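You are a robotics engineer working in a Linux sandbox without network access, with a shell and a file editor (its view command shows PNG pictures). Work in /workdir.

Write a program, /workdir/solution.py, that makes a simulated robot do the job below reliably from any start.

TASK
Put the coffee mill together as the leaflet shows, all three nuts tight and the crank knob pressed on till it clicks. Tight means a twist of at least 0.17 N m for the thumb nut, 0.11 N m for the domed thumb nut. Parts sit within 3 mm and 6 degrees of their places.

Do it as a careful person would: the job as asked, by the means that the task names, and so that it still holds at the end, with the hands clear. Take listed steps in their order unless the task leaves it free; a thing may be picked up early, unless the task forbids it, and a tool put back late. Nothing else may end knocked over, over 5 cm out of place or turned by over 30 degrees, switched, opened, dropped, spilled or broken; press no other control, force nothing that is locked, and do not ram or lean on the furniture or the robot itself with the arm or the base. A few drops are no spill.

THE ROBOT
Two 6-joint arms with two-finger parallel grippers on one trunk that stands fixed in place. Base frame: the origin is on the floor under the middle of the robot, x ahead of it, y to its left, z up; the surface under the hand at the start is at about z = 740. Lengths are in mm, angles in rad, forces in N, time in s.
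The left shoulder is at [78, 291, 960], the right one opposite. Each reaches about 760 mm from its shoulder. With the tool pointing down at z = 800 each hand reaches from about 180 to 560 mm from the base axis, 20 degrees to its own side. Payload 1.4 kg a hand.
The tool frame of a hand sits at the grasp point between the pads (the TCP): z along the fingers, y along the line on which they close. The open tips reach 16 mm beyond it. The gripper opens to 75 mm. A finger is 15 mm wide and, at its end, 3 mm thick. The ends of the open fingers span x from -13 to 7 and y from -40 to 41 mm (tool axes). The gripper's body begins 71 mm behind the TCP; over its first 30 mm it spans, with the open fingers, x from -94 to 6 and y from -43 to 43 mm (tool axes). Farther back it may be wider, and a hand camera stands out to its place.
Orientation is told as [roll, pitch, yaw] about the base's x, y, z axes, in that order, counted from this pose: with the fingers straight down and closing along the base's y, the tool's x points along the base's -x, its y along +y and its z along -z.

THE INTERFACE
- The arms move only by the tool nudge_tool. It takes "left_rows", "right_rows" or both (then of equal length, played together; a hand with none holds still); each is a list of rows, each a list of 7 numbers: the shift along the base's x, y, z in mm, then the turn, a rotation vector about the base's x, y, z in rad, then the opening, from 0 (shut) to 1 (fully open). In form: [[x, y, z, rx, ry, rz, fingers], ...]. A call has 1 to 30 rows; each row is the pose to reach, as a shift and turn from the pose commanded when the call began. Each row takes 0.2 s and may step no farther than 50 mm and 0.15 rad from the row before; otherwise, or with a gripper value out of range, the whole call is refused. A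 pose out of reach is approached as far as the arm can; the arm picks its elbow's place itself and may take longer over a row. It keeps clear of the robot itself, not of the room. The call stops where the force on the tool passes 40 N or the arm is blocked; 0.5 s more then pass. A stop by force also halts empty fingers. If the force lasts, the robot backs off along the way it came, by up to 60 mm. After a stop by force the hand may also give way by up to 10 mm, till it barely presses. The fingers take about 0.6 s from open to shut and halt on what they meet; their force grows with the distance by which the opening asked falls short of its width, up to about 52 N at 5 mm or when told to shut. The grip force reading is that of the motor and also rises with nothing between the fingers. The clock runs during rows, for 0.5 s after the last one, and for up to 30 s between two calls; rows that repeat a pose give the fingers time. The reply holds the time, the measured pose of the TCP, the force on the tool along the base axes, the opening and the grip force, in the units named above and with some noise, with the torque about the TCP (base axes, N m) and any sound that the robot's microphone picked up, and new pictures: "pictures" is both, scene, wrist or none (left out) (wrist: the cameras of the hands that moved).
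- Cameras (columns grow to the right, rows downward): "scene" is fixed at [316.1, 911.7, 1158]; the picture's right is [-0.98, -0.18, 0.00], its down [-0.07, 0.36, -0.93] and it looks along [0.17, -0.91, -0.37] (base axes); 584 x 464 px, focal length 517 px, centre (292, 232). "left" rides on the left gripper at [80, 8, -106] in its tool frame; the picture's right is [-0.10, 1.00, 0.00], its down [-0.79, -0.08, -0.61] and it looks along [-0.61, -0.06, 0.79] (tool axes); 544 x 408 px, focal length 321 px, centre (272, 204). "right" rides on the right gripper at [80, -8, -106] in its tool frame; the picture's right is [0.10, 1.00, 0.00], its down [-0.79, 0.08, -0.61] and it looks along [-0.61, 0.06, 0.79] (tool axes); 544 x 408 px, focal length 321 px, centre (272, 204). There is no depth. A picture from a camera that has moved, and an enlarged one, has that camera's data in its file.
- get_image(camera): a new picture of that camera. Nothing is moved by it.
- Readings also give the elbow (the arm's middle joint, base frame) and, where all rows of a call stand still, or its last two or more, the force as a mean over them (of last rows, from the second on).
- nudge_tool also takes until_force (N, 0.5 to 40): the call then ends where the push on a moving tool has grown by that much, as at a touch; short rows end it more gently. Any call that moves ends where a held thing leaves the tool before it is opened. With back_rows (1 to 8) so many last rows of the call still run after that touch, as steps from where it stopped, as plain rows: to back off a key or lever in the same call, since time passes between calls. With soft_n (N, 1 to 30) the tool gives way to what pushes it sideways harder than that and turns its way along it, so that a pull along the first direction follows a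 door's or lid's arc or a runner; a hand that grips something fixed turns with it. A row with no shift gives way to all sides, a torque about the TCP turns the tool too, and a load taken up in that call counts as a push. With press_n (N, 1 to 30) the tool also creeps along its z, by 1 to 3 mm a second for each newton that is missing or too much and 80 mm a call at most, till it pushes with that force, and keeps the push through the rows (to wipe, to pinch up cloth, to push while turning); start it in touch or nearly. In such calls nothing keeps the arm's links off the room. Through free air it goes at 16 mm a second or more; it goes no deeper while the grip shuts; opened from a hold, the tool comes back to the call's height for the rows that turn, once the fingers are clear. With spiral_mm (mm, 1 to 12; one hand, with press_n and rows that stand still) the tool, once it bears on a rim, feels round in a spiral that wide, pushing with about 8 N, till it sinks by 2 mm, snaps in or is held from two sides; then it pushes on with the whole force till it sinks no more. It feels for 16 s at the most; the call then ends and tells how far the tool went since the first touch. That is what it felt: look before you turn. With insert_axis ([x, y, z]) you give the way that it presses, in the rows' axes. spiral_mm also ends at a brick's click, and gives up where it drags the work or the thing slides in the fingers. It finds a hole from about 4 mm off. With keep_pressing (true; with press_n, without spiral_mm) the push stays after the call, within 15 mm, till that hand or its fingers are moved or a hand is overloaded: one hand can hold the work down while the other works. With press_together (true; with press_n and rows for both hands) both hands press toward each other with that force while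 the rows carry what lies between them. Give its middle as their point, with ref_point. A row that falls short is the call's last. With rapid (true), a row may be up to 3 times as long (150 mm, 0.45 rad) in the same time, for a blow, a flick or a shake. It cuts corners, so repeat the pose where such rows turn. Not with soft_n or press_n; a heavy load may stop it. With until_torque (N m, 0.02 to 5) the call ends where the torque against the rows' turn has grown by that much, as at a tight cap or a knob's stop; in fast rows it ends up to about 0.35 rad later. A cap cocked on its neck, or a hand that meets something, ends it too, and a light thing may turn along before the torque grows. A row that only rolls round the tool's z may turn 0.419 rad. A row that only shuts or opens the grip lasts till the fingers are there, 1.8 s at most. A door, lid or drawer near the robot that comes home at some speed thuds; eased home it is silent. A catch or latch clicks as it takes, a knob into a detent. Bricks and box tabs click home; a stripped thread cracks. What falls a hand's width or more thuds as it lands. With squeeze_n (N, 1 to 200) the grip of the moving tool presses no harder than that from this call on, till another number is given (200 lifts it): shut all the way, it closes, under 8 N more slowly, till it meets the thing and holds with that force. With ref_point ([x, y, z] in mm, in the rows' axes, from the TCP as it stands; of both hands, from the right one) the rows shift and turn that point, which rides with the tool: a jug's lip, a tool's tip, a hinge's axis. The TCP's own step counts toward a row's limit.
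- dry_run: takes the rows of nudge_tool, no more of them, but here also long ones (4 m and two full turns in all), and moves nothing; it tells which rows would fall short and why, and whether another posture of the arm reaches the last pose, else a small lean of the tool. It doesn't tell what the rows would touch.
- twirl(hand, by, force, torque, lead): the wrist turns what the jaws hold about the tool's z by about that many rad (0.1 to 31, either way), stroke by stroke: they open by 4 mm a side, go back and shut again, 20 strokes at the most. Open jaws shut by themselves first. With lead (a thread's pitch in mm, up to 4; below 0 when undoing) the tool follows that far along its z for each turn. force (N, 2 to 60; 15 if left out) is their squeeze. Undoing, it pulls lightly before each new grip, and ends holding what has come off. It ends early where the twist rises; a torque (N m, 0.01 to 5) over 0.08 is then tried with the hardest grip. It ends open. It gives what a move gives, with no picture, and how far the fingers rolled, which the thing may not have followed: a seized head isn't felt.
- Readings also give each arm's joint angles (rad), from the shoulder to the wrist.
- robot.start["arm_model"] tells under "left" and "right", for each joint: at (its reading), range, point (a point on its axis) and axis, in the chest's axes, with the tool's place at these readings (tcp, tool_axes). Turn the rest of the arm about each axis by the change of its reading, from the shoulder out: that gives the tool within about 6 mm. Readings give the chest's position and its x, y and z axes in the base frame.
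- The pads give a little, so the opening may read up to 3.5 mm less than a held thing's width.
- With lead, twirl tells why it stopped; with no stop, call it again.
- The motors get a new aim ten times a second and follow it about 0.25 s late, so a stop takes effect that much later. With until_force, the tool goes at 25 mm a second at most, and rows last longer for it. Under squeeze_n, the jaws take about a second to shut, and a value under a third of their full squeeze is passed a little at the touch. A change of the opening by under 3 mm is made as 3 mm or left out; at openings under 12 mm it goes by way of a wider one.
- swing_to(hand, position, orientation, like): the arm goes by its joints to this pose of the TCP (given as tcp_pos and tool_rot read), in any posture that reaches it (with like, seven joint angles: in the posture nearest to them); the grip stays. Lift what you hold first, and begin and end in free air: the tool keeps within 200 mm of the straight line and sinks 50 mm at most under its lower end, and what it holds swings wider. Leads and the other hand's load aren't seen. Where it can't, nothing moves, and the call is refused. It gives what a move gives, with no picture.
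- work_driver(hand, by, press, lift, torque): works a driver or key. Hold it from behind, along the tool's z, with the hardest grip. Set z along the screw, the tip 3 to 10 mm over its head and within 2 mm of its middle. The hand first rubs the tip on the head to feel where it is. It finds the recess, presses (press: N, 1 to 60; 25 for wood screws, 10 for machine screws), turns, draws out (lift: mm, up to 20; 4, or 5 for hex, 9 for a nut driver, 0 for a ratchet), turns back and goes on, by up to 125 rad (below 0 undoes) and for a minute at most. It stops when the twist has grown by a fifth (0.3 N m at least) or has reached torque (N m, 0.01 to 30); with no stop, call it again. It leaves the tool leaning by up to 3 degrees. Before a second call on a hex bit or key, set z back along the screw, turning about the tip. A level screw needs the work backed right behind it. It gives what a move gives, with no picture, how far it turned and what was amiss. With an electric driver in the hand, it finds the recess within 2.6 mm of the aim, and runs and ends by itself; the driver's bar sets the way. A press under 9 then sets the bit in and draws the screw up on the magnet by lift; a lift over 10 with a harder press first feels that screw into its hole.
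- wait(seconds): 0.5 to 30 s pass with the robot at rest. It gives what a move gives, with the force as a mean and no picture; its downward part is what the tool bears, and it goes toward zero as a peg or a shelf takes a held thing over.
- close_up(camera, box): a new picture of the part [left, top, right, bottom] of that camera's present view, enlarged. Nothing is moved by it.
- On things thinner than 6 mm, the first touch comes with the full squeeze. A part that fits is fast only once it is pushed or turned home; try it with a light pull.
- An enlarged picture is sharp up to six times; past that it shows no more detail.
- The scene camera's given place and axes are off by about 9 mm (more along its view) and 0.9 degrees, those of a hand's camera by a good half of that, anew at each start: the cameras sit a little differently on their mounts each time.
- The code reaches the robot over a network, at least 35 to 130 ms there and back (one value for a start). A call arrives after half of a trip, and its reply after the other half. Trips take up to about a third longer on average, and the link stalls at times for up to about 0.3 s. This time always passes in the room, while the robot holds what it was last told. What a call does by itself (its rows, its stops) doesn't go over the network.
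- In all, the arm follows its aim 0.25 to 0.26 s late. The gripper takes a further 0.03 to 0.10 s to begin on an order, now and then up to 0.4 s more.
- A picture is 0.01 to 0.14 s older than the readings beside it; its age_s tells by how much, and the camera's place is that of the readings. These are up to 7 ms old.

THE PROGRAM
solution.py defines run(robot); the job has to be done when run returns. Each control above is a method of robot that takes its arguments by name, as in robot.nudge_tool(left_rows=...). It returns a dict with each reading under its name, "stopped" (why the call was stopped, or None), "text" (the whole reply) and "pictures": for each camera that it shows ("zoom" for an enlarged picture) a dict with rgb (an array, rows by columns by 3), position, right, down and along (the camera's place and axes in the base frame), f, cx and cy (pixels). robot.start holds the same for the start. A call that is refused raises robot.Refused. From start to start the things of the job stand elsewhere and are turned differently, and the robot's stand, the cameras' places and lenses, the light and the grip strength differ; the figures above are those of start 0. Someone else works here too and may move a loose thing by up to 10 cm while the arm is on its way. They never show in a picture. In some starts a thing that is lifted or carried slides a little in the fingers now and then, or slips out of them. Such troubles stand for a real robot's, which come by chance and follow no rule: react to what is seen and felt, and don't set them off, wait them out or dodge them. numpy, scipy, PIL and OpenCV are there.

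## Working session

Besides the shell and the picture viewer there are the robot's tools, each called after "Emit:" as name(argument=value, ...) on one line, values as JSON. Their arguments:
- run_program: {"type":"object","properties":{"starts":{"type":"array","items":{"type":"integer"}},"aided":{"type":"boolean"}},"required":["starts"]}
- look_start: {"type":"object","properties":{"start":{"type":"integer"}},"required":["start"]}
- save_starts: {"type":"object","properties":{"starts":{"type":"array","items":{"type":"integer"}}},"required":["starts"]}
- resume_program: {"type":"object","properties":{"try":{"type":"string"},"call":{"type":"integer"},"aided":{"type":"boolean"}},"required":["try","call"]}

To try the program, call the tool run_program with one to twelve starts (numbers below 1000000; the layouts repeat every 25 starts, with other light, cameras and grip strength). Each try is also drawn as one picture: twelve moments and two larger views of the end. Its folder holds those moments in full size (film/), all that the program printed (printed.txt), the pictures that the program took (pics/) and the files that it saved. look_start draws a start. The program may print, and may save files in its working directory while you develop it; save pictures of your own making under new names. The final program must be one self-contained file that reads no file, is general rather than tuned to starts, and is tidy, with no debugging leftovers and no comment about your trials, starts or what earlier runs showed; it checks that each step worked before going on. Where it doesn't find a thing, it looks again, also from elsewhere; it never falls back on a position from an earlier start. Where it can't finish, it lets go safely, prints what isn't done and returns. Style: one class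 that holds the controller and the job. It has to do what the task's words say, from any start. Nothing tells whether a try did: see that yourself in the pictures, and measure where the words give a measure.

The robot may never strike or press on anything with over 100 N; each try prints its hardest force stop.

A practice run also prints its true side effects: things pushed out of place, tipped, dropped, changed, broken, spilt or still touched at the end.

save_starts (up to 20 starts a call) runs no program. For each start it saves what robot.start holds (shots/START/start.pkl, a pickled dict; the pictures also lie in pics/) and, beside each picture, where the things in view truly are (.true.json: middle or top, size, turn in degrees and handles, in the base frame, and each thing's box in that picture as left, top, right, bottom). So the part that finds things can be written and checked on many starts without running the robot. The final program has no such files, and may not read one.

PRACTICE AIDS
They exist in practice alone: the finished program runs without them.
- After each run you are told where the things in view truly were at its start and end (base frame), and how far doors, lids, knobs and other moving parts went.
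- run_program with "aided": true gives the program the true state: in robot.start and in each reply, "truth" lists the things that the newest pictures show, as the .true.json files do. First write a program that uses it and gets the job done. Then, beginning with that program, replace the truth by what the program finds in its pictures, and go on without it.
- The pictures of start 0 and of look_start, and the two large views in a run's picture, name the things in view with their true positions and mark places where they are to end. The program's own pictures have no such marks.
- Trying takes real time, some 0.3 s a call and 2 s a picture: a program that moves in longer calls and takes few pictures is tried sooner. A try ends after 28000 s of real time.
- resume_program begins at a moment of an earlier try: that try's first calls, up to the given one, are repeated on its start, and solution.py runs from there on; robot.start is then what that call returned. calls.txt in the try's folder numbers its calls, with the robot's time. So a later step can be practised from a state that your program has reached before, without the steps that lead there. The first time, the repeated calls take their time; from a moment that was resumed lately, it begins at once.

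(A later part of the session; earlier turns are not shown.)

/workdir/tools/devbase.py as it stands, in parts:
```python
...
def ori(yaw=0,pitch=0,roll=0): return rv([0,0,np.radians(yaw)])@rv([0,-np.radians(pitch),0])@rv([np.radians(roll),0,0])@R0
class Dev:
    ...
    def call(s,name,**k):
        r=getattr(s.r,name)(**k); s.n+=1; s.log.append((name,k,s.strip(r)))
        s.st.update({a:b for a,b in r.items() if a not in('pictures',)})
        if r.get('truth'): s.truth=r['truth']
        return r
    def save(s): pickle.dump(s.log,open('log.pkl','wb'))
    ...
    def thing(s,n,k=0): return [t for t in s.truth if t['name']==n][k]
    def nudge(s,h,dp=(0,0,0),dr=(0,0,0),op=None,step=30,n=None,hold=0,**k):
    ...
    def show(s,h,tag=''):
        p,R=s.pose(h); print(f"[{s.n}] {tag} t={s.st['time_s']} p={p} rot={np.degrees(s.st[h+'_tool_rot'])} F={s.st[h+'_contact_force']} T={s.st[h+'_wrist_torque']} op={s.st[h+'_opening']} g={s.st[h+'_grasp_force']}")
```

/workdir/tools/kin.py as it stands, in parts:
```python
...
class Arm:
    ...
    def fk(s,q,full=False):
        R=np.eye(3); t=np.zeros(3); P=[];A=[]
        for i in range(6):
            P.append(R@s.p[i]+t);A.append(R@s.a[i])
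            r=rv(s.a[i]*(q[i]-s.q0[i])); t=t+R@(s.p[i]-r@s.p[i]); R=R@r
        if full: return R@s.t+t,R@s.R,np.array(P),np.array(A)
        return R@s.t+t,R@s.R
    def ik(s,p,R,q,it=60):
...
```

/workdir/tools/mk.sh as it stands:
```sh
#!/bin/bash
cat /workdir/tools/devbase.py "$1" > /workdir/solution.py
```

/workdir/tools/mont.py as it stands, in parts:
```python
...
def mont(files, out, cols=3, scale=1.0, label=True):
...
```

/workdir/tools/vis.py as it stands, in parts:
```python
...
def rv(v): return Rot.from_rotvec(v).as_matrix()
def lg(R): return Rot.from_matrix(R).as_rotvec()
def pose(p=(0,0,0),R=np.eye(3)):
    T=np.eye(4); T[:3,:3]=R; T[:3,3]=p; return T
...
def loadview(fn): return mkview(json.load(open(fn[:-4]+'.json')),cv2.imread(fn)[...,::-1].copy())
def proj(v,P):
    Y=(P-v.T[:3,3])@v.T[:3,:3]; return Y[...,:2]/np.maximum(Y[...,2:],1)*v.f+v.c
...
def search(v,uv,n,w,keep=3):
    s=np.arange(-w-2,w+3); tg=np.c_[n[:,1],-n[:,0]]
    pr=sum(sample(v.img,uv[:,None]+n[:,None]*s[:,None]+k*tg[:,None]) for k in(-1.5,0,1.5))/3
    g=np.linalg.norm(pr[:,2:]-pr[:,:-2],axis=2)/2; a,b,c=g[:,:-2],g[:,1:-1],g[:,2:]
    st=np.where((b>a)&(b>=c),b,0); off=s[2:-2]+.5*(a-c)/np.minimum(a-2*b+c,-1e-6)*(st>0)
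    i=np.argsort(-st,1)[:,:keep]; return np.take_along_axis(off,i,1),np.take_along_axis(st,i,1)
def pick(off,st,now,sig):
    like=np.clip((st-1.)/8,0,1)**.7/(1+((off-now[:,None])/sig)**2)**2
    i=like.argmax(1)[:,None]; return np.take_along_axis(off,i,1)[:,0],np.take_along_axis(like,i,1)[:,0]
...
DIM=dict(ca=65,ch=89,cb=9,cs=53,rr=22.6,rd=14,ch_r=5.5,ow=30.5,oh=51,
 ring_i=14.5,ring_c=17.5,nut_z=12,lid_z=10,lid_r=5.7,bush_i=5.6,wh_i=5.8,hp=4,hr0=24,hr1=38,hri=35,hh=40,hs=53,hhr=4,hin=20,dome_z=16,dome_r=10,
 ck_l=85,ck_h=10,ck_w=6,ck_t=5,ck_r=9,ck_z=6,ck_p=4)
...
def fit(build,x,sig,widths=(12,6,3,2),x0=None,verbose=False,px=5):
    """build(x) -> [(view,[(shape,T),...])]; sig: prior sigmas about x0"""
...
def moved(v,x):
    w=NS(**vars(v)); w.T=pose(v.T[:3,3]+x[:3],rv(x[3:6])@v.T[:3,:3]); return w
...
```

View /workdir/viz/m1.png

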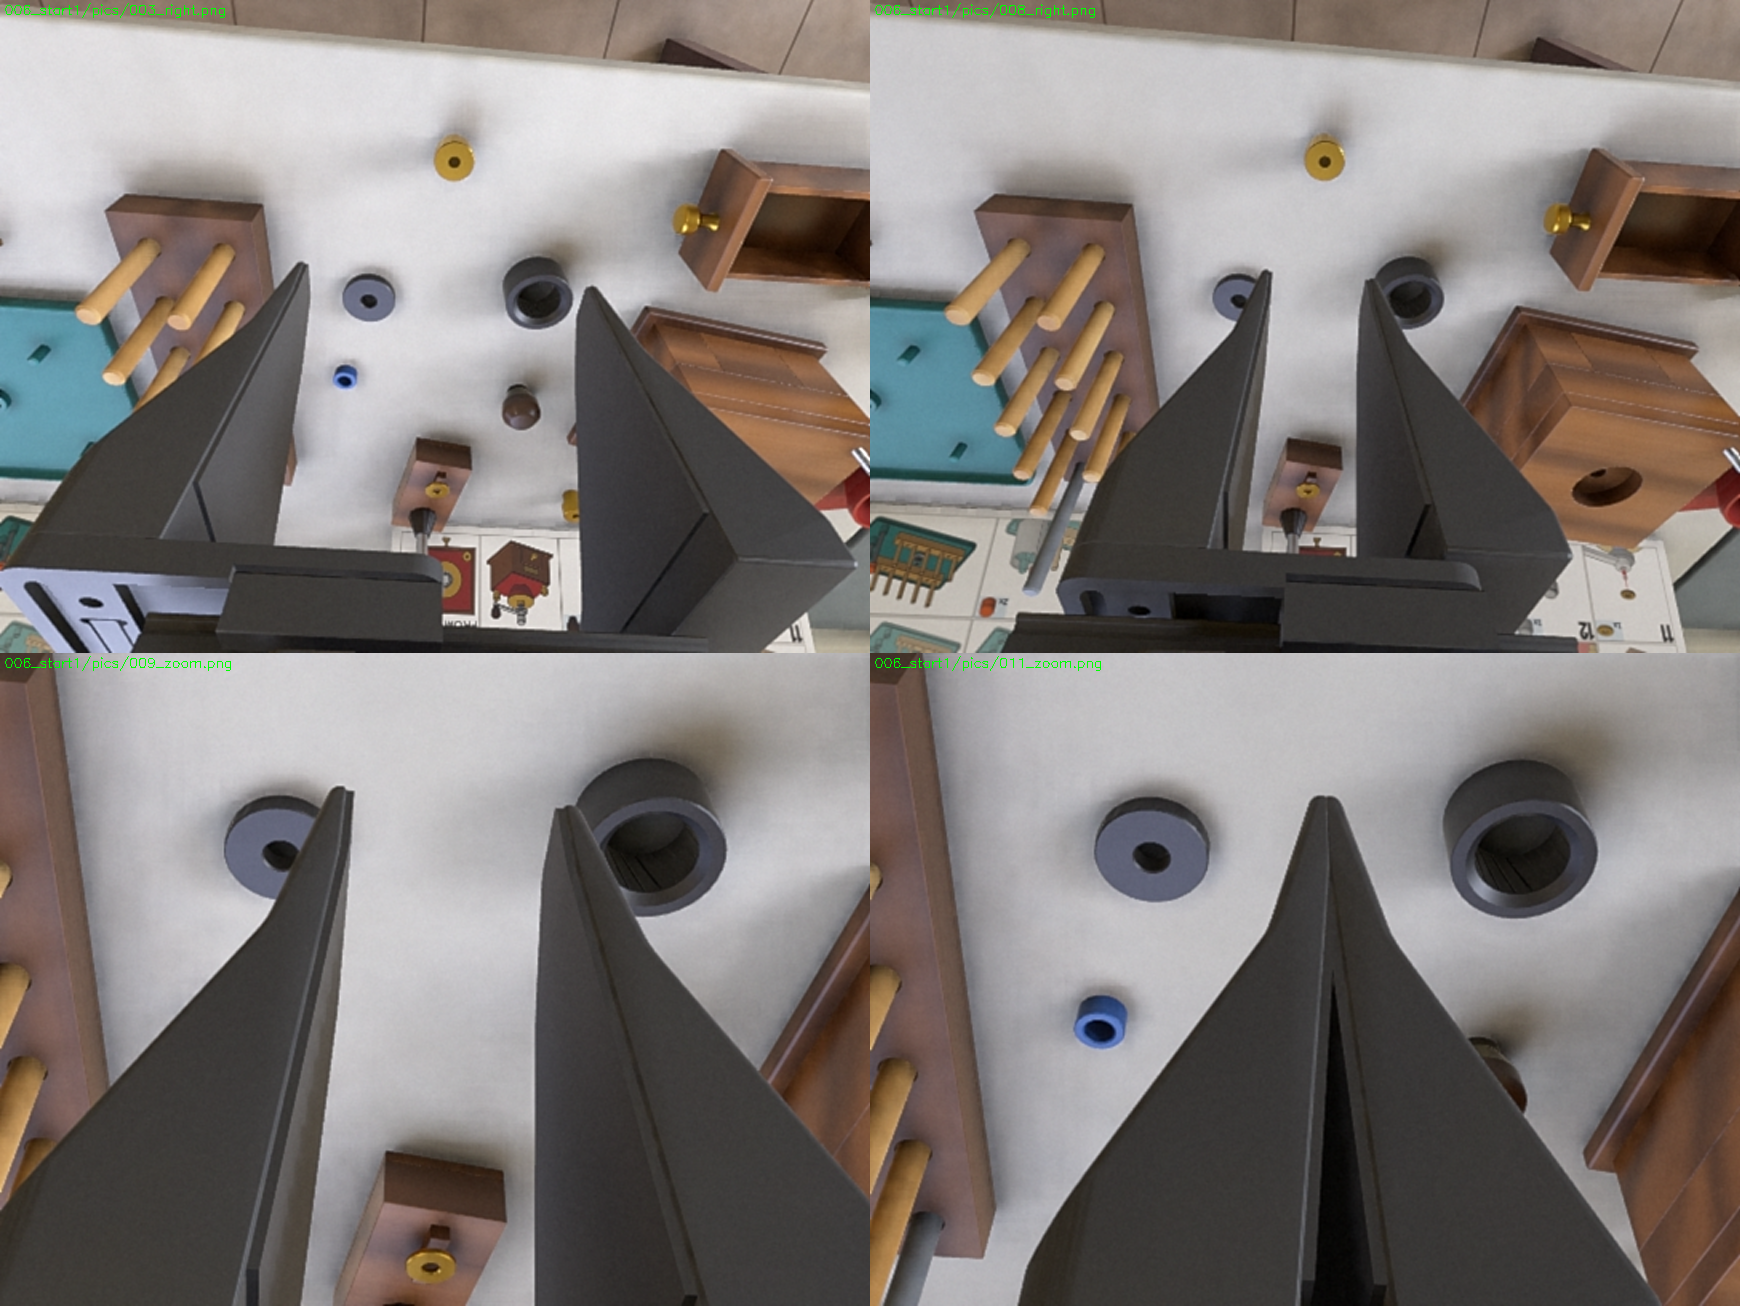

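View /workdir/viz/m2.png

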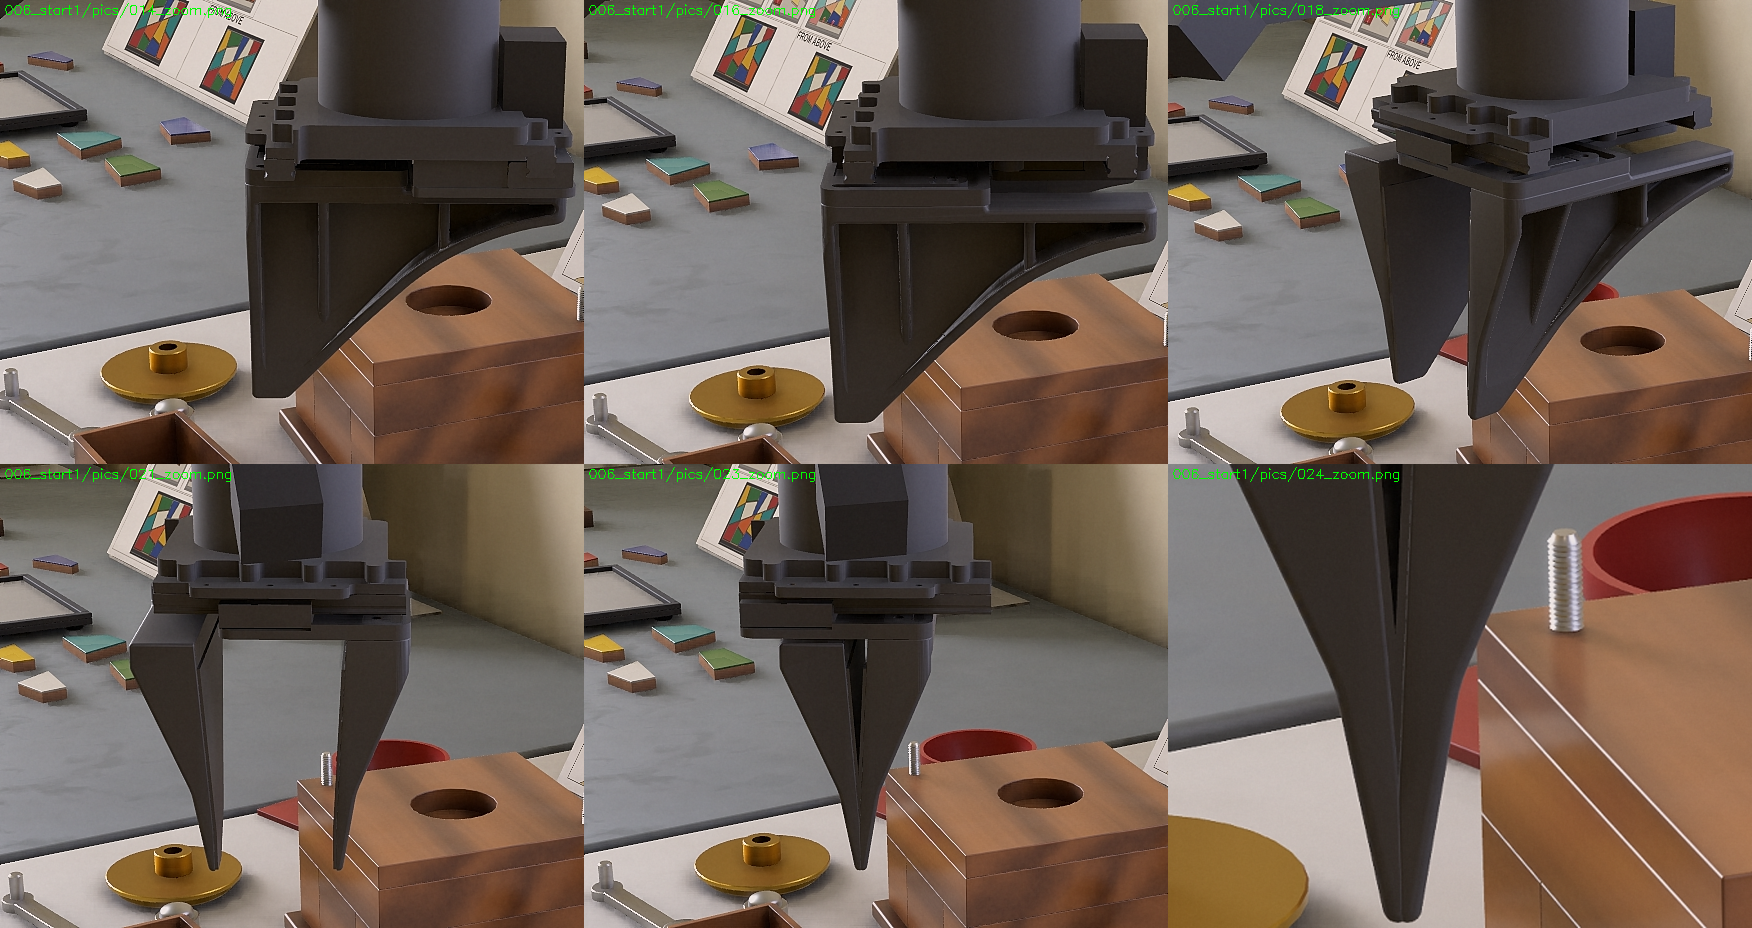

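```bash
cd /workdir; cat > /tmp/a6.py <<'E'
import sys,pickle,glob; sys.path.insert(0,'tools')
from vis import *; from mont import mont
from scipy.optimize import least_squares
np.set_printoptions(precision=2,suppress=True,linewidth=170)
def mount(side):
    s=1 if side=='left' else -1
    al=np.array([-.6092,-.06*s,.7908]); al/=np.linalg.norm(al); r=np.array([-.098*s,.9952,0]); r-=al*(r@al); r/=np.linalg.norm(r)
    return pose([80,8*s,-106],np.array([r,np.cross(al,r),al]).T)
P='runs/006_start1/pics/'
V=[]
for f,op in[('003_right',75),('004_zoom',75),('005_right',50),('007_zoom',50),('008_right',25.1),('009_zoom',25.1),('010_right',0),('011_zoom',0)]:
    v=loadview(P+f+'.png'); v.T=mount('right'); V.append((v,op))
def tri(obs):
    r=least_squares(lambda X:np.ravel([proj(V[i][0],np.array([X[0],X[3]+s*(V[i][1]/2+X[1]),X[2]]))-np.array(uv)/1.6 for i,s,uv in obs]),np.zeros(4)); return r.x,r.fun
print('tip',*tri([(0,-1,(302,262)),(0,1,(591,286)),(4,-1,(397,269)),(4,1,(501,278))]))
print('kink',*tri([(0,-1,(258,333)),(0,1,(652,364)),(4,-1,(367,343)),(4,1,(543,353))]))
print('sh',*tri([(0,-1,(82,456)),(0,1,(820,513)),(4,-1,(238,462)),(4,1,(678,502))]))
print('fartip',*tri([(0,-1,(310,297)),(0,1,(577,318)),(4,-1,(401,300)),(4,1,(489,311))]))
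print('fartip',*tri([(0,-1,(277,545)),(0,1,(582,572)),(4,-1,(376,548)),(4,1,(487,559))]))
print('padend',*tri([(0,-1,(194,482)),(0,1,(707,513)),(4,-1,(355,490)),(4,1,(557,503))]))
E
python3 /tmp/a6.py
```

```text
tip [ 7.53  1.49 11.56  2.89] [ 0.12 -0.31  0.11 -0.11 -0.12  0.29 -0.11  0.14]
kink [  5.42   7.58 -16.73   4.49] [-1.12  0.15 -1.17 -0.64  1.19 -0.78  1.09  1.27]
sh [  7.58  24.55 -54.24   4.2 ] [-1.17  2.94 -0.88 -5.17  0.73  5.11  1.35 -3.45]
fartip [-2.33 -0.21 10.22  2.96] [-0.1  -0.81 -0.13 -0.54  0.01  1.89  0.21 -0.55]
fartip [-46.37   1.75 -38.02   3.64] [-0.29  1.94  0.06 -5.21  0.03  3.23  0.21 -0.1 ]
padend [  8.98   3.69 -57.87   2.6 ] [-0.32 -0.05 -0.32 -0.83  0.29  0.82  0.35  0.02]
```

```bash
cd /workdir; cat > /tmp/a7.py <<'E'
import sys,pickle,glob; sys.path.insert(0,'tools')
from vis import *; from mont import mont
np.set_printoptions(precision=2,suppress=True,linewidth=170)
def mount(side):
    s=1 if side=='left' else -1
    al=np.array([-.6092,-.06*s,.7908]); al/=np.linalg.norm(al); r=np.array([-.098*s,.9952,0]); r-=al*(r@al); r/=np.linalg.norm(r)
    return pose([80,8*s,-106],np.array([r,np.cross(al,r),al]).T)
G=[]  # groups sharing a mount
P='runs/006_start1/pics/'; g=[]
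for f,op in[('003_right',75),('004_zoom',75),('005_right',50),('007_zoom',50),('008_right',25.1),('009_zoom',25.1),('010_right',0),('011_zoom',0)]:
    v=loadview(P+f+'.png'); v.T=mount('right'); g.append((v,op))
G.append(g)
for s in range(25):
    for h in('left','right'):
        v=loadview(f'shots/{s}/pics/000_{h}.png'); v.T=mount(h); G.append([(v,75)])
W=np.array([(7,2.2,16),(6.5,7,-12),(7.5,23,-49),(7,0,16),(-3,0,15),(-46,1.8,-33)],float)
SEG=[(0,1,12,.03,.9),(1,2,24,.08,.85),(3,4,4,.1,.8),(4,5,24,.06,.9),(0,3,2,.3,.7)]
def pts(W,op,v):
    Ps=[];Ds=[]
    for s in(-1,1):
        X=W*[1,s,1]+[0,s*op/2,0]
        for a,b,n,t0,t1 in SEG:
            if a in(3,4) and s*v.T[1,3]>op/2-6: continue
            t=np.linspace(t0,t1,n)[:,None]; Ps.append(X[a]+t*(X[b]-X[a])); Ds.append(np.tile(X[b]-X[a],(n,1)))
    return np.concatenate(Ps),np.concatenate(Ds)
X=np.zeros((len(G),6)); sig=np.r_[[3.]*3,[.006]*3]
def obs(g,x,W,w):
    O=[]
    for v,op in g:
        m=moved(v,x); Pp,D=pts(W,op,v); uv=proj(m,Pp); t=proj(m,Pp+D*1e-3)-uv; t/=np.linalg.norm(t,axis=1)[:,None]; n=np.c_[-t[:,1],t[:,0]]
        off,st=search(v,uv,n,int(w*v.f/321)); st[(uv[:,0]<2)|(uv[:,0]>541)|(uv[:,1]<2)|(uv[:,1]>405)]=0
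        O.append((uv,n,off*321/v.f,st))
    def now(x,W): return np.concatenate([((proj(moved(v,x),pts(W,op,v)[0])-o[0])*o[1]).sum(1)*321/v.f for (v,op),o in zip(g,O)])
    return now,np.concatenate([o[2] for o in O]),np.concatenate([o[3] for o in O])
W0=W.copy()
for it,w in enumerate((22,16,12,8,5,4,3,3,2,2,2)):
    n=18+6*len(G); H=np.zeros((n,n)); b=np.zeros(n); gs=[]
    for k,g in enumerate(G):
        now,off,st=obs(g,X[k],W,w)
        Jx=np.array([now(X[k]+np.eye(6)[i]*sig[i]*1e-3,W)/1e-3 for i in range(6)]).T
        Jw=np.array([now(X[k],W+np.eye(18)[i].reshape(6,3)*1e-3)/1e-3 for i in range(18)]).T
        d=np.zeros(6)
        for s in np.geomspace(w*.6,max(w*.25,.6),8):
            o,wt=pick(off,st,Jx@d,s); wt=wt/max(s,1)**2; d=np.linalg.solve(Jx.T@(Jx*wt[:,None])+np.eye(6),Jx.T@(wt*o)-X[k]/sig)
        gs.append((np.abs(o-Jx@d)<.7).mean())
        if it>3 and gs[-1]<.5: wt*=.01
        Jm=np.c_[Jw*(it>3),Jx]; idx=np.r_[0:18,18+6*k:24+6*k]; H[np.ix_(idx,idx)]+=Jm.T@(Jm*wt[:,None]); b[idx]+=Jm.T@(wt*o)
    pr=np.r_[np.full(18,1/2.**2),np.ones(n-18)]; pr[10]=1e4; pr[13]=25
    d=np.linalg.solve(H+np.diag(pr),b-pr*np.r_[(W-W0).ravel(),(X/sig).ravel()]); W=W+d[:18].reshape(6,3); X+=d[18:].reshape(-1,6)*sig
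    print(w,np.mean(gs).round(2),np.min(gs).round(2))
print(W); print(np.array(gs)); print(X[1::2].mean(0),X[2::2].mean(0)); print(X.std(0)*[1,1,1,57,57,57]); print(X[0],X[4],X[25])
ims=[]
for k,j in[(0,1),(0,5),(0,7),(25,0)]:
    v,op=G[k][j]; im=v.rgb[...,::-1].copy()
    for p in proj(moved(v,X[k]),pts(W,op,v)[0]): cv2.circle(im,(int(p[0]*16-8),int(p[1]*16-8)),12,(0,255,0),-1,cv2.LINE_AA,4)
    ims.append(im)
mont(ims,'viz/m1.png',2)
E
python3 /tmp/a7.py
```

```text
22 0.38 0.1
16 0.44 0.16
12 0.46 0.2
8 0.52 0.25
5 0.57 0.31
4 0.76 0.3
3 0.78 0.3
3 0.79 0.34
2 0.79 0.38
2 0.79 0.39
2 0.79 0.41
[[  7.72   2.04  16.67]
 [  7.73   7.37 -12.75]
 [  7.9   22.43 -49.23]
 [  8.85   0.    14.05]
 [ -5.48  -0.27  13.33]
 [-45.6    1.81 -33.35]]
[0.72 0.79 0.86 0.88 0.83 0.84 0.41 0.89 0.88 0.83 0.83 0.86 0.52 0.86 0.85 0.8  0.91 0.67 0.81 0.9  0.86 0.84 0.86 0.9  0.89 0.77 0.92 0.43 0.84 0.93 0.93 0.55 0.82
 0.64 0.89 0.83 0.86 0.89 0.89 0.87 0.55 0.77 0.83 0.8  0.86 0.9  0.42 0.84 0.53 0.79 0.77]
[ 0.06  0.02 -0.24  0.   -0.   -0.  ] [-0.22 -0.37  0.55  0.    0.    0.  ]
[3.66 2.49 4.59 0.24 0.2  0.15]
[-0.75 -1.93  1.92  0.01  0.01  0.01] [-0.73 -2.63  1.97  0.    0.01  0.  ] [-0.89 -1.54 -1.65  0.    0.   -0.  ]
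```

View /workdir/viz/m1.png

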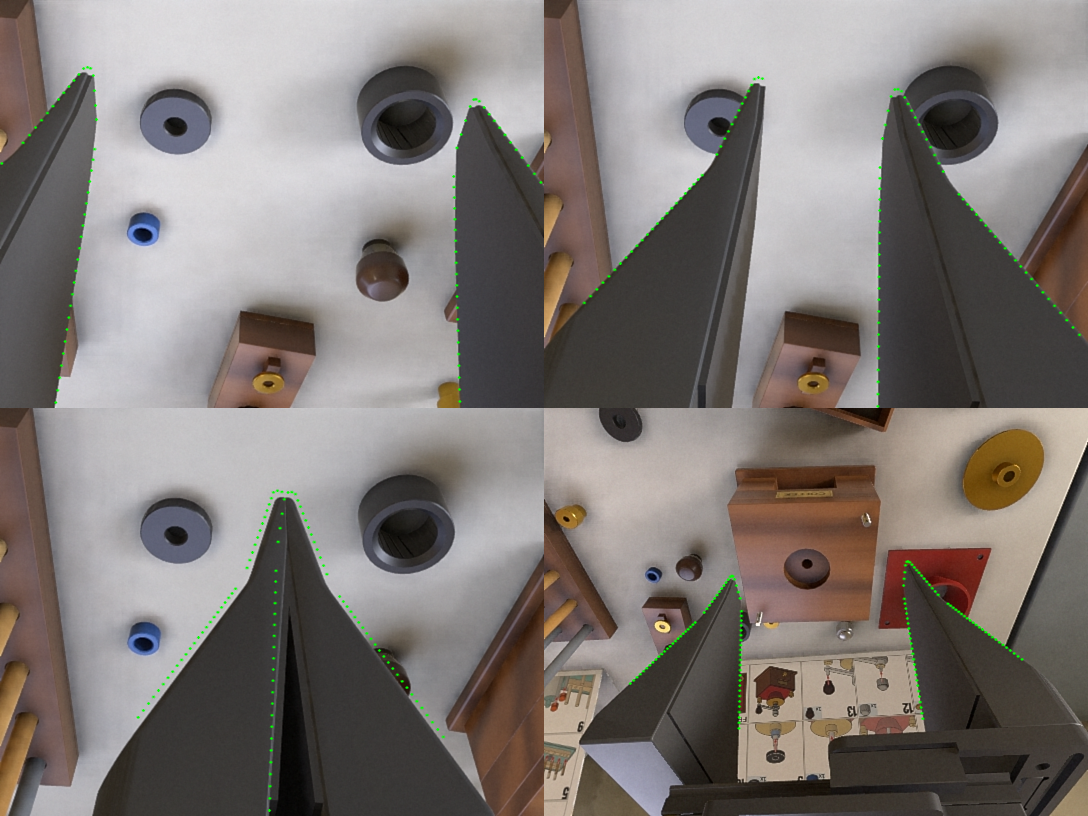

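```bash
cd /workdir
cat > exp/jc.py <<'E'
import sys; sys.path.insert(0,'/workdir/tools')
from kin import Arm,J
BAND=np.array([6,17,16,9,10,10])*1e-3
class JC(Dev):
    def __init__(s,robot,off={},model=None):
        super().__init__(robot); model=model or robot.start['arm_model']
        s.A={h:Arm(model[h]) for h in('left','right')}; s.off={h:np.radians(off.get(h,np.zeros(6))) for h in s.A}
        s.aim={h:s.q(h) for h in s.A}; s.band={h:BAND.copy() for h in s.A}
    def q(s,h): return s.A[h].ik(*s.pose(h),np.array(s.st[h+'_joint angles'])[J])[0]
    def tp(s,h): return s.A[h].fk(s.q(h)+s.off[h])
    def to(s,h,p,R=None,step=25,op=None,hold=1,tol=5e-4,**k):
        A=s.A[h]; p0,Ra=s.tp(h); R=Ra if R is None else R; p=np.array(p,float); w=lg(R@Ra.T)
        if op is not None: s.open[h]=op
        n=max(1,int(np.ceil(max(np.linalg.norm(p-p0)/step,np.linalg.norm(w)/.09))))
        q0=q=s.q(h); pa,Rb=A.fk(s.aim[h]); rows=[]; Q=[q0]
        for i in range(1,n+1):
            qn,e=A.ik(p0+(p-p0)*i/n,rv(w*i/n)@Ra,q+s.off[h]); qn=qn-s.off[h]
            if e>1: print('unreachable',e)
            dq=qn-q; sg=np.sign(dq)*(np.abs(dq)*n>tol); aim=qn+sg*s.band[h]; q=qn
            pp,RR=A.fk(aim); rows.append([float(x) for x in(*(pp-pa),*lg(RR@Rb.T),s.open[h])])
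        rows+=[rows[-1]]*hold
        r=s.call('nudge_tool',**{h+'_rows':rows},**k)
        if r['stopped']: print('   STOP',r['stopped'])
        qm=s.q(h); s.err=qm-q; s.sg=sg; s.dq=qm-q0; s.aim[h]=aim; s.lag=aim-qm
        if r['stopped']: s.aim[h]=qm
        return r
    def fine(s,h,p,R,tol=.5,n=5,**k):
        for i in range(n):
            s.to(h,p,R,**k)
            if np.linalg.norm(s.tp(h)[0]-p)<tol: break
        return i+1
E
cat > exp/e3.py <<'E'
def run(robot):
    d=JC(robot,{'left':[-0.19,.28,.45,-.47,.45,2.08]}); h='left'
    rng=np.random.default_rng(1)
    base=np.array([340,153,900.]); R=ori(-20,8)
    for i in range(14):
        p=base+rng.uniform(-1,1,3)*[25,25,10]*(1 if i%2==0 else .15); 
        if i%2: p=p-base+last
        last=p
        for j in range(3):
            d.to(h,p,R); print(i,j,'e',d.tp(h)[0]-p,'dq',np.round(d.dq*1e3),'err',np.round(d.err*1e3,1),'lag',np.round(d.lag*1e3))
        d.call('close_up',camera=h,box=[120,10,440,250])
    # into the recess, then pull
    d.fine(h,[368,153,860],ori(-20,5),op=0.15); d.show(h)
    d.fine(h,[368,153,835],ori(-20,5),pictures='both'); d.show(h)
    for k in range(1,9):
        d.nudge(h,(0,-6,0),hold=2); d.show(h)
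    d.nudge(h,(0,12,0),hold=2,pictures='both'); print(d.thing('coffee mill case'))
    d.nudge(h,(0,0,50),hold=2,pictures='both'); print(d.thing('coffee mill case'))
    d.save()
E
cat exp/jc.py exp/e3.py > /tmp/e.py; tools/mk.sh /tmp/e.py
```

```text
(no output)
```

Emit:
run_program(starts=[12], aided=true)

```text
start 12: the program ran to its end; ended at 67 s after 76 calls; force stops 0; side effects: none; picture: runs/007_start12/film.png
truly, at the start (base frame, mm): coffee mill case middle [368.0, 153.0, 794.0], turned -92.0 degrees; mill drawer middle [215.0, 182.0, 763.0], turned -20.0 degrees; grinding ring middle [497.0, 40.0, 752.0], turned 4.0 degrees; spindle middle [523.0, -52.0, 813.0], turned -96.0 degrees; hopper middle [463.0, 310.0, 760.0], turned -93.0 degrees; hopper lid middle [313.0, 361.0, 751.0], turned 85.0 degrees; bush middle [411.0, -48.0, 745.0], turned -63.0 degrees; setting wheel middle [242.0, -16.0, 744.0], turned 65.0 degrees; crank middle [210.0, 349.0, 750.0], turned 133.0 degrees; washer middle [472.0, -47.0, 774.0], turned -96.0 degrees; thumb nut middle [326.0, -104.0, 752.0], turned -32.0 degrees; thumb nut middle [484.0, 94.0, 752.0], turned 14.0 degrees; domed thumb nut middle [520.0, 195.0, 751.0], turned -66.0 degrees; crank knob middle [396.0, 8.0, 757.0], turned -94.0 degrees; bamboo peg middle [307.0, -155.0, 790.0], turned -90.0 degrees; bamboo peg middle [349.0, -155.0, 790.0], turned -90.0 degrees
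truly, at the end (base frame, mm): coffee mill case middle [367.0, 136.0, 794.0], turned -93.0 degrees; mill drawer middle [215.0, 182.0, 763.0], turned -20.0 degrees; grinding ring middle [497.0, 40.0, 752.0], turned 4.0 degrees; spindle middle [523.0, -52.0, 813.0], turned -96.0 degrees; hopper middle [463.0, 310.0, 760.0], turned -93.0 degrees; hopper lid middle [313.0, 361.0, 751.0], turned 85.0 degrees; bush middle [411.0, -48.0, 745.0], turned -63.0 degrees; setting wheel middle [242.0, -16.0, 744.0], turned 65.0 degrees; crank middle [210.0, 349.0, 750.0], turned 133.0 degrees; washer middle [472.0, -47.0, 774.0], turned -96.0 degrees; thumb nut middle [326.0, -104.0, 752.0], turned -32.0 degrees; thumb nut middle [484.0, 94.0, 752.0], turned 14.0 degrees; domed thumb nut middle [520.0, 195.0, 751.0], turned -66.0 degrees; crank knob middle [396.0, 8.0, 757.0], turned -94.0 degrees; bamboo peg middle [307.0, -155.0, 790.0], turned -90.0 degrees; bamboo peg middle [349.0, -155.0, 790.0], turned -90.0 degrees
-0.17] dq [-2. -1. -5.  7.  1.  2.] err [-0.4  1.  -0.5  2.7  1.1  1.6] lag [ -6. -18. -15.   6.  -1.   8.]
11 2 e [-0.45 -0.42 -0.07] dq [ 1.  1. -2.  0. -3. -3.] err [ 0.8  1.9 -2.1  2.9 -2.3 -1.2] lag [ -1. -19.   2. -12.  -8.  -9.]
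12 0 e [-0.64  1.06 -0.45] dq [ -16. -112.  160.  -44.    1.  -14.] err [-1.8  3.1 -1.5  5.6  0.2 -1.7] lag [ -4. -20.  18. -15.  -0.  -8.]
12 1 e [-2.05  0.07 -1.44] dq [ 5. -2.  6. -4.  0.  1.] err [ 3.4  1.6  4.4  1.2  0.3 -0.5] lag [  3. -19.  12. -10.  -0.  10.]
12 2 e [1.28 0.16 0.54] dq [-6. -0. -8. -1. -1.  1.] err [-2.9  1.4 -4.   0.6 -0.5  0.1] lag [ -3. -18. -12. -10.   1.  -0.]
13 0 e [-2.76  1.19 -1.58] dq [  7. -17.  25.   2.   3.   2.] err [ 2.4 -2.3  9.6  0.2  2.4  0.5] lag [  4. -15.   6.   9.   8.  10.]
13 1 e [-0.86  1.09 -1.78] dq [-4.  4. -4. -2. -3. -0.] err [-2.1  2.   5.3 -2.2 -0.4 -0. ] lag [ -4.  15. -21.   2. -10.   0.]
13 2 e [-0.63  0.08  0.61] dq [ 3. -2. -8.  8.  1. -1.] err [ 1.3  0.1 -2.5  5.6  0.8 -0.6] lag [  5. -17. -14.   3.  -1.   1.]
[61]  t=50.0 p=[368.2 153.4 863. ] rot=[ -0.29  -5.1  -22.12] F=[-0.9, 0.2, 2.3] T=[0.07, 0.04, 0.06] op=11.1 g=0.0
[66]  t=55.0 p=[367.2 151.5 837.5] rot=[ -0.29  -5.04 -22.29] F=[-6.2, 4.1, 0.2] T=[0.04, -0.06, 0.08] op=11.1 g=0.0
[67]  t=56.2 p=[367.9 145.1 839. ] rot=[ -0.29  -5.21 -23.09] F=[-6.6, 5.1, -0.2] T=[-0.03, -0.05, -0.05] op=11.1 g=0.0
[68]  t=57.4 p=[368.4 139.8 839. ] rot=[ -0.4   -5.21 -23.09] F=[-6.9, 4.5, -0.2] T=[-0.02, -0.08, -0.03] op=11.1 g=0.1
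[69]  t=58.5 p=[368.1 138.6 839.2] rot=[  0.29  -4.7  -23.09] F=[-7.3, 5.8, 0.6] T=[-0.05, -0.06, -0.05] op=11.1 g=0.1
[70]  t=59.7 p=[368.1 137.9 839.5] rot=[  1.32  -4.07 -23.09] F=[-6.4, 7.0, 0.6] T=[-0.07, -0.03, -0.07] op=10.9 g=0.0
[71]  t=60.9 p=[367.4 134.1 840.5] rot=[  1.72  -3.9  -23.2 ] F=[-5.8, 7.2, 2.4] T=[-0.06, -0.04, -0.02] op=10.8 g=0.1
[72]  t=62.1 p=[367.2 129.6 841.6] rot=[  2.01  -3.72 -23.32] F=[-5.0, 7.6, 2.3] T=[-0.09, -0.05, -0.05] op=10.8 g=0.0
[73]  t=63.3 p=[366.4 122.6 842.1] rot=[  2.12  -3.78 -23.38] F=[-6.0, 7.1, 1.7] T=[-0.07, 0.0, -0.06] op=10.8 g=0.0
[74]  t=64.5 p=[365.9 119.5 842.7] rot=[  2.29  -3.38 -23.2 ] F=[-5.2, 9.2, 2.6] T=[-0.07, -0.04, -0.06] op=10.8 g=0.1
{'name': 'coffee mill case', 'centre': [367.0, 137.0, 794.0], 'size': [146.0, 146.0, 108.0], 'yaw': -93.0, 'tilt': 0, 'foot_top_z': [740.0, 848.0]}
{'name': 'coffee mill case', 'centre': [367.0, 136.0, 794.0], 'size': [146.0, 146.0, 108.0], 'yaw': -93.0, 'tilt': 0, 'foot_top_z': [740.0, 848.0]}
```

```bash
cd /workdir; head -36 runs/007_start12/printed.txt | cut -c1-170
```

```text
0 0 e [-2.44  1.96 -2.26] dq [ -44.   96.  277. -503.   -3. -423.] err [-2.4  3.4  5.9  3.6  0.5 -0.3] lag [ -4.  14.  10. -13. -10. -10.]
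0 1 e [ 0.69 -0.53 -0.48] dq [ 4. -1. -7. -6.  1. -3.] err [ 1.9  2.7 -1.4 -2.4  1.5 -3. ] lag [  4. -20. -15.  -7.  -1.   3.]
0 2 e [-1.22  1.16 -0.77] dq [-4.  0.  1.  8. -2.  2.] err [-2.   3.1 -0.3  6.  -0.5 -0.9] lag [ -4. -20.  16.   3. -10.  11.]
1 0 e [ 0.14 -1.21 -0.57] dq [  6.  16. -20.  -2.   2.   2.] err [ 3.7  5.5 -4.4  1.8  1.   1.7] lag [  2.  12. -12. -11.  -1.   8.]
1 1 e [-0.48  0.08 -1.06] dq [-6. -3.  5. -2. -5. -2.] err [-1.9  2.9  0.9 -0.1 -4.2  0.1] lag [ -4. -20.  15.  -9.  -6. -10.]
1 2 e [-0.27 -1.11 -0.67] dq [ 5.  1. -3.  1.  4. -1.] err [ 3.5  4.1 -2.3  1.  -0.3 -0.4] lag [  2. -21. -14.  -1.  10.   0.]
2 0 e [-0.4   0.02 -0.55] dq [  49.   65. -119.   50.    6.   52.] err [-0.4 -2.3  5.3 -4.7 -1.8 -0.4] lag [  6.  19. -21.  14.  12.  10.]
2 1 e [-0.7   1.12 -0.15] dq [-1.  2. -3.  7.  3. -0.] err [-1.6 -0.8  1.8  2.5  0.7 -0.6] lag [  2.  18. -18.   6.   9.   1.]
2 2 e [ 0.41 -0.48 -0.06] dq [ 1.  1. -2. -4. -2.  2.] err [-0.2  0.6 -0.6 -1.7 -1.5  1.7] lag [  6.  16. -15.  -7.  -8.   8.]
3 0 e [-2.01  2.12 -2.53] dq [ -3. -16.  31.  -6.   1.  -6.] err [-2.5 -0.6 11.6 -3.5 -0.1 -4.4] lag [  3. -16.   4.  -6.  10.  -6.]
3 1 e [-0.97  0.01 -0.54] dq [  2.   2. -11.   6.  -2.   7.] err [-0.   1.2  0.9  2.2 -1.8  3. ] lag [  6.  16. -17.   7.   2.   7.]
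3 2 e [ 1.95 -0.29  0.84] dq [-1. -3. -3. -7.  5. -1.] err [-0.6 -1.6 -1.7 -5.   3.1  2.3] lag [  1. -15. -14.  -4.   7. -12.]
4 0 e [-1.31  0.33 -1.54] dq [-17. -86. 141. -39.  -8. -20.] err [-0.4  3.7  2.2  1.5 -2.5 -0.4] lag [ -6. -21.  14. -10.  -8. -10.]
4 1 e [ 1.2  -0.47 -0.15] dq [-0. -0. -6. -3.  1. -2.] err [-0.6  3.6 -3.7 -1.3 -1.3 -2.6] lag [  1. -21. -12.  -8.  11.   3.]
4 2 e [-2.91  0.13 -2.23] dq [ 5. -4. 13. -1.  5.  8.] err [ 4.8 -0.1  9.7 -1.9  3.3  5.8] lag [  1. -17.   6.  11.   7.   4.]
5 0 e [-1.34  0.17 -0.85] dq [ 4.  2. -7. -0. -4.  2.] err [ 0.3 -1.5  5.5 -1.6 -2.1  0.3] lag [  6.  18. -21.  11.  -8.  10.]
5 1 e [-0.43  0.57 -0.46] dq [-1.  2. -4.  2.  3.  1.] err [-0.7  0.5  1.4  0.7  1.1  1.3] lag [  1.  16. -17.   8.   9.  -1.]
5 2 e [ 0.49 -1.03  0.83] dq [ 3. -1. -4. -1. -0.  1.] err [ 2.4 -0.9 -2.6 -0.   0.6  2.3] lag [  4. -16. -13.  -9. -11. -12.]
6 0 e [-1.07 -1.14 -0.95] dq [ 75.   9. -41.  34.  10.  68.] err [ 5.5 -3.8  8.4 -8.6  0.7 -1.6] lag [  0.  21. -24.  18.   9.  12.]
6 1 e [-1.57 -0.14 -1.05] dq [-5.  2. -2.  6. -4.  7.] err [ 0.4 -1.5  6.3 -2.4 -3.3  5.4] lag [ -6.  18. -22.  11.  -7.   5.]
6 2 e [-0.67  0.56 -0.26] dq [ 1.  3. -6.  6.  6. -4.] err [ 0.9  1.1 -0.1  3.4  2.9  1. ] lag [ -1.  16. -16.   6.   7. -11.]
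7 0 e [-2.82  0.16 -2.68] dq [ 5. -5. 11. -0. -4.  5.] err [ 2.9  2.4  8.6 -1.2 -1.7  3. ] lag [  3. -19.   7.  10.  -8.   7.]
7 1 e [-1.42  1.96 -1.79] dq [-5.  1. -4.  4.  4. -2.] err [-2.2  3.   4.2  3.2  2.   0.9] lag [ -4. -20. -20.   6.   8. -11.]
7 2 e [-1.32 -0.44 -1.29] dq [ 5. -1. -2. -3. -4. -4.] err [ 2.9  2.4  2.6 -0.3 -1.8 -3.1] lag [  3. -19. -19.  -9.  -8.  -7.]
8 0 e [-1.25  1.16 -1.77] dq [-118.   92.  -92.   -2.  -13. -108.] err [-1.4 -0.6  8.2 -3.8  1.   1.6] lag [ -5.  18. -24.  13. -11. -12.]
8 1 e [-0.62 -1.04 -0.27] dq [  4.   3. -10.   6.  -2.  -2.] err [ 3.1  2.3 -1.8  2.3 -1.3 -0.9] lag [  3.  15. -14.   7.  -9.  -9.]
8 2 e [-0.33  1.16 -0.97] dq [-4. -2.  6. -4.  7.  3.] err [-0.5 -0.1  4.2 -2.1  5.2  2.5] lag [ -5. -17.  12.  -7.   5.   8.]
9 0 e [-0.71 -1.01 -0.59] dq [12.  0. -7.  9. -3. 11.] err [ 3.2  3.1 -1.5  2.2  0.5  5.2] lag [  3. -20. -14.   7. -11.   5.]
9 1 e [-0.13  1.3  -0.88] dq [-6. -1.  3. -2. -0. -8.] err [-2.9  1.9  1.2  0.6  0.4 -2.8] lag [ -3. -19.  15. -10.  -0.  -7.]
9 2 e [ 0.39 -0.9  -0.59] dq [ 5.  2. -4. -1.  1.  5.] err [ 2.3  4.  -2.8 -0.4  1.2  2.3] lag [  4. -21. -13.  -9.  -1.   8.]
10 0 e [-0.3  -0.45 -2.51] dq [ 97. -16.  28.  -4.  10.  91.] err [ 1.1  8.6 -0.6 -1.3 -2.2 -3.8] lag [  5. -26.  17.  -8.  12.  14.]
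10 1 e [-0.91  1.74 -2.4 ] dq [-3. -4.  5.  2.  4.  4.] err [-2.2  4.8  4.   0.5  2.  -0.1] lag [ -4. -22.  12.   8.   8.  10.]
10 2 e [ 0.22 -1.06 -0.71] dq [ 5.  0. -8.  0. -2.  1.] err [ 2.5  5.2 -3.7  0.6  0.1  0.5] lag [  4. -22. -12.  -1. -10.  -0.]
11 0 e [-0.56 -0.11 -1.66] dq [-6.  0. -2.  1. -1. -6.] err [ 1.2  1.9  4.4 -4.3 -0.1 -0.8] lag [ -7. -19. -20.  13. -10.  -9.]
11 1 e [-0.35  0.48 -0.17] dq [-2. -1. -5.  7.  1.  2.] err [-0.4  1.  -0.5  2.7  1.1  1.6] lag [ -6. -18. -15.   6.  -1.   8.]
11 2 e [-0.45 -0.42 -0.07] dq [ 1.  1. -2.  0. -3. -3.] err [ 0.8  1.9 -2.1  2.9 -2.3 -1.2] lag [ -1. -19.   2. -12.  -8.  -9.]
```

```bash
cd /workdir; cat > exp/e4.py <<'E'
def run(robot):
    d=JC(robot); h='left'; A=d.A[h]
    rng=np.random.default_rng(1); out=[]
    for base in ([380,100,900.],):
        d.to(h,base,ori(-30,10)); qb=d.q(h)
        for i in range(150):
            mode=i%3; q=d.q(h)
            sg=np.where(rng.uniform(size=6)<.5+np.clip((qb-q)/.08,-.5,.5),1,-1)
            lag=sg*(BAND*rng.uniform(.5,1.2,6)+rng.uniform(0,.012,6))
            pre=sg*BAND*.55
            seq={0:[lag,lag],1:[pre,pre]+[pre+(lag-pre)*k/5 for k in range(1,6)]+[lag],2:[pre,pre]+[pre+(lag-pre)*k/5 for k in range(1,6)]+[lag,lag,lag*.3,lag*.3]}[mode]
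            pa,Rb=A.fk(d.aim[h]); rows=[]
            for l in seq:
                pp,RR=A.fk(q+l); rows.append([float(x) for x in(*(pp-pa),*lg(RR@Rb.T),1)])
            d.call('nudge_tool',left_rows=rows); d.aim[h]=q+seq[-1]
            out.append((mode,q,lag,d.q(h)-q))
    pickle.dump(out,open('out.pkl','wb'))
    d.save()
E
cat exp/jc.py exp/e4.py > /tmp/e.py; tools/mk.sh /tmp/e.py
```

```text
(no output)
```

Emit:
run_program(starts=[12,1])

```text
start 12: the program ran to its end; ended at 300 s after 151 calls; force stops 0; side effects: none; picture: runs/008_start12/film.png
truly, at the start (base frame, mm): coffee mill case middle [368.0, 153.0, 794.0], turned -92.0 degrees; mill drawer middle [215.0, 182.0, 763.0], turned -20.0 degrees; grinding ring middle [497.0, 40.0, 752.0], turned 4.0 degrees; spindle middle [523.0, -52.0, 813.0], turned -96.0 degrees; hopper middle [463.0, 310.0, 760.0], turned -93.0 degrees; hopper lid middle [313.0, 361.0, 751.0], turned 85.0 degrees; bush middle [411.0, -48.0, 745.0], turned -63.0 degrees; setting wheel middle [242.0, -16.0, 744.0], turned 65.0 degrees; crank middle [210.0, 349.0, 750.0], turned 133.0 degrees; washer middle [472.0, -47.0, 774.0], turned -96.0 degrees; thumb nut middle [326.0, -104.0, 752.0], turned -32.0 degrees; thumb nut middle [484.0, 94.0, 752.0], turned 14.0 degrees; domed thumb nut middle [520.0, 195.0, 751.0], turned -66.0 degrees; crank knob middle [396.0, 8.0, 757.0], turned -94.0 degrees; bamboo peg middle [307.0, -155.0, 790.0], turned -90.0 degrees; bamboo peg middle [349.0, -155.0, 790.0], turned -90.0 degrees
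truly, at the end (base frame, mm): coffee mill case middle [368.0, 153.0, 794.0], turned -92.0 degrees; mill drawer middle [215.0, 182.0, 763.0], turned -20.0 degrees; grinding ring middle [497.0, 40.0, 752.0], turned 4.0 degrees; spindle middle [523.0, -52.0, 813.0], turned -96.0 degrees; hopper middle [463.0, 310.0, 760.0], turned -93.0 degrees; hopper lid middle [313.0, 361.0, 751.0], turned 85.0 degrees; bush middle [411.0, -48.0, 745.0], turned -63.0 degrees; setting wheel middle [242.0, -16.0, 744.0], turned 65.0 degrees; crank middle [210.0, 349.0, 750.0], turned 133.0 degrees; washer middle [472.0, -47.0, 774.0], turned -96.0 degrees; thumb nut middle [326.0, -104.0, 752.0], turned -32.0 degrees; thumb nut middle [484.0, 94.0, 752.0], turned 14.0 degrees; domed thumb nut middle [520.0, 195.0, 751.0], turned -66.0 degrees; crank knob middle [396.0, 8.0, 757.0], turned -94.0 degrees; bamboo peg middle [307.0, -155.0, 790.0], turned -90.0 degrees; bamboo peg middle [349.0, -155.0, 790.0], turned -90.0 degrees

start 1: the program ran to its end; ended at 308 s after 151 calls; force stops 0; side effects: none; picture: runs/008_start1/film.png
truly, at the start (base frame, mm): coffee mill case middle [531.0, 86.0, 794.0], turned 81.0 degrees; mill drawer middle [371.0, 74.0, 763.0], turned 1.0 degrees; grinding ring middle [437.0, -56.0, 752.0], turned 104.0 degrees; spindle middle [680.0, -116.0, 813.0], turned -100.0 degrees; hopper middle [608.0, 293.0, 760.0], turned -166.0 degrees; hopper lid middle [441.0, 258.0, 751.0], turned 89.0 degrees; bush middle [531.0, -187.0, 745.0], turned 178.0 degrees; setting wheel middle [456.0, -169.0, 744.0], turned 76.0 degrees; crank middle [360.0, 231.0, 750.0], turned 101.0 degrees; washer middle [629.0, -107.0, 774.0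], turned -100.0 degrees; thumb nut middle [349.0, -121.0, 752.0], turned 128.0 degrees; thumb nut middle [674.0, 27.0, 752.0], turned 58.0 degrees; domed thumb nut middle [413.0, 185.0, 751.0], turned 0.0 degrees; crank knob middle [541.0, -49.0, 757.0], turned 37.0 degrees; bamboo peg middle [415.0, -255.0, 790.0], turned -90.0 degrees; bamboo peg middle [457.0, -255.0, 790.0], turned -90.0 degrees
truly, at the end (base frame, mm): coffee mill case middle [531.0, 86.0, 794.0], turned 81.0 degrees; mill drawer middle [371.0, 74.0, 763.0], turned 1.0 degrees; grinding ring middle [437.0, -56.0, 752.0], turned 104.0 degrees; spindle middle [680.0, -116.0, 813.0], turned -100.0 degrees; hopper middle [608.0, 293.0, 760.0], turned -166.0 degrees; hopper lid middle [441.0, 258.0, 751.0], turned 89.0 degrees; bush middle [531.0, -187.0, 745.0], turned 178.0 degrees; setting wheel middle [456.0, -169.0, 744.0], turned 76.0 degrees; crank middle [360.0, 231.0, 750.0], turned 101.0 degrees; washer middle [629.0, -107.0, 774.0], turned -100.0 degrees; thumb nut middle [349.0, -121.0, 752.0], turned 128.0 degrees; thumb nut middle [674.0, 27.0, 752.0], turned 58.0 degrees; domed thumb nut middle [413.0, 185.0, 751.0], turned 0.0 degrees; crank knob middle [541.0, -49.0, 757.0], turned 37.0 degrees; bamboo peg middle [415.0, -255.0, 790.0], turned -90.0 degrees; bamboo peg middle [457.0, -255.0, 790.0], turned -90.0 degrees
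```

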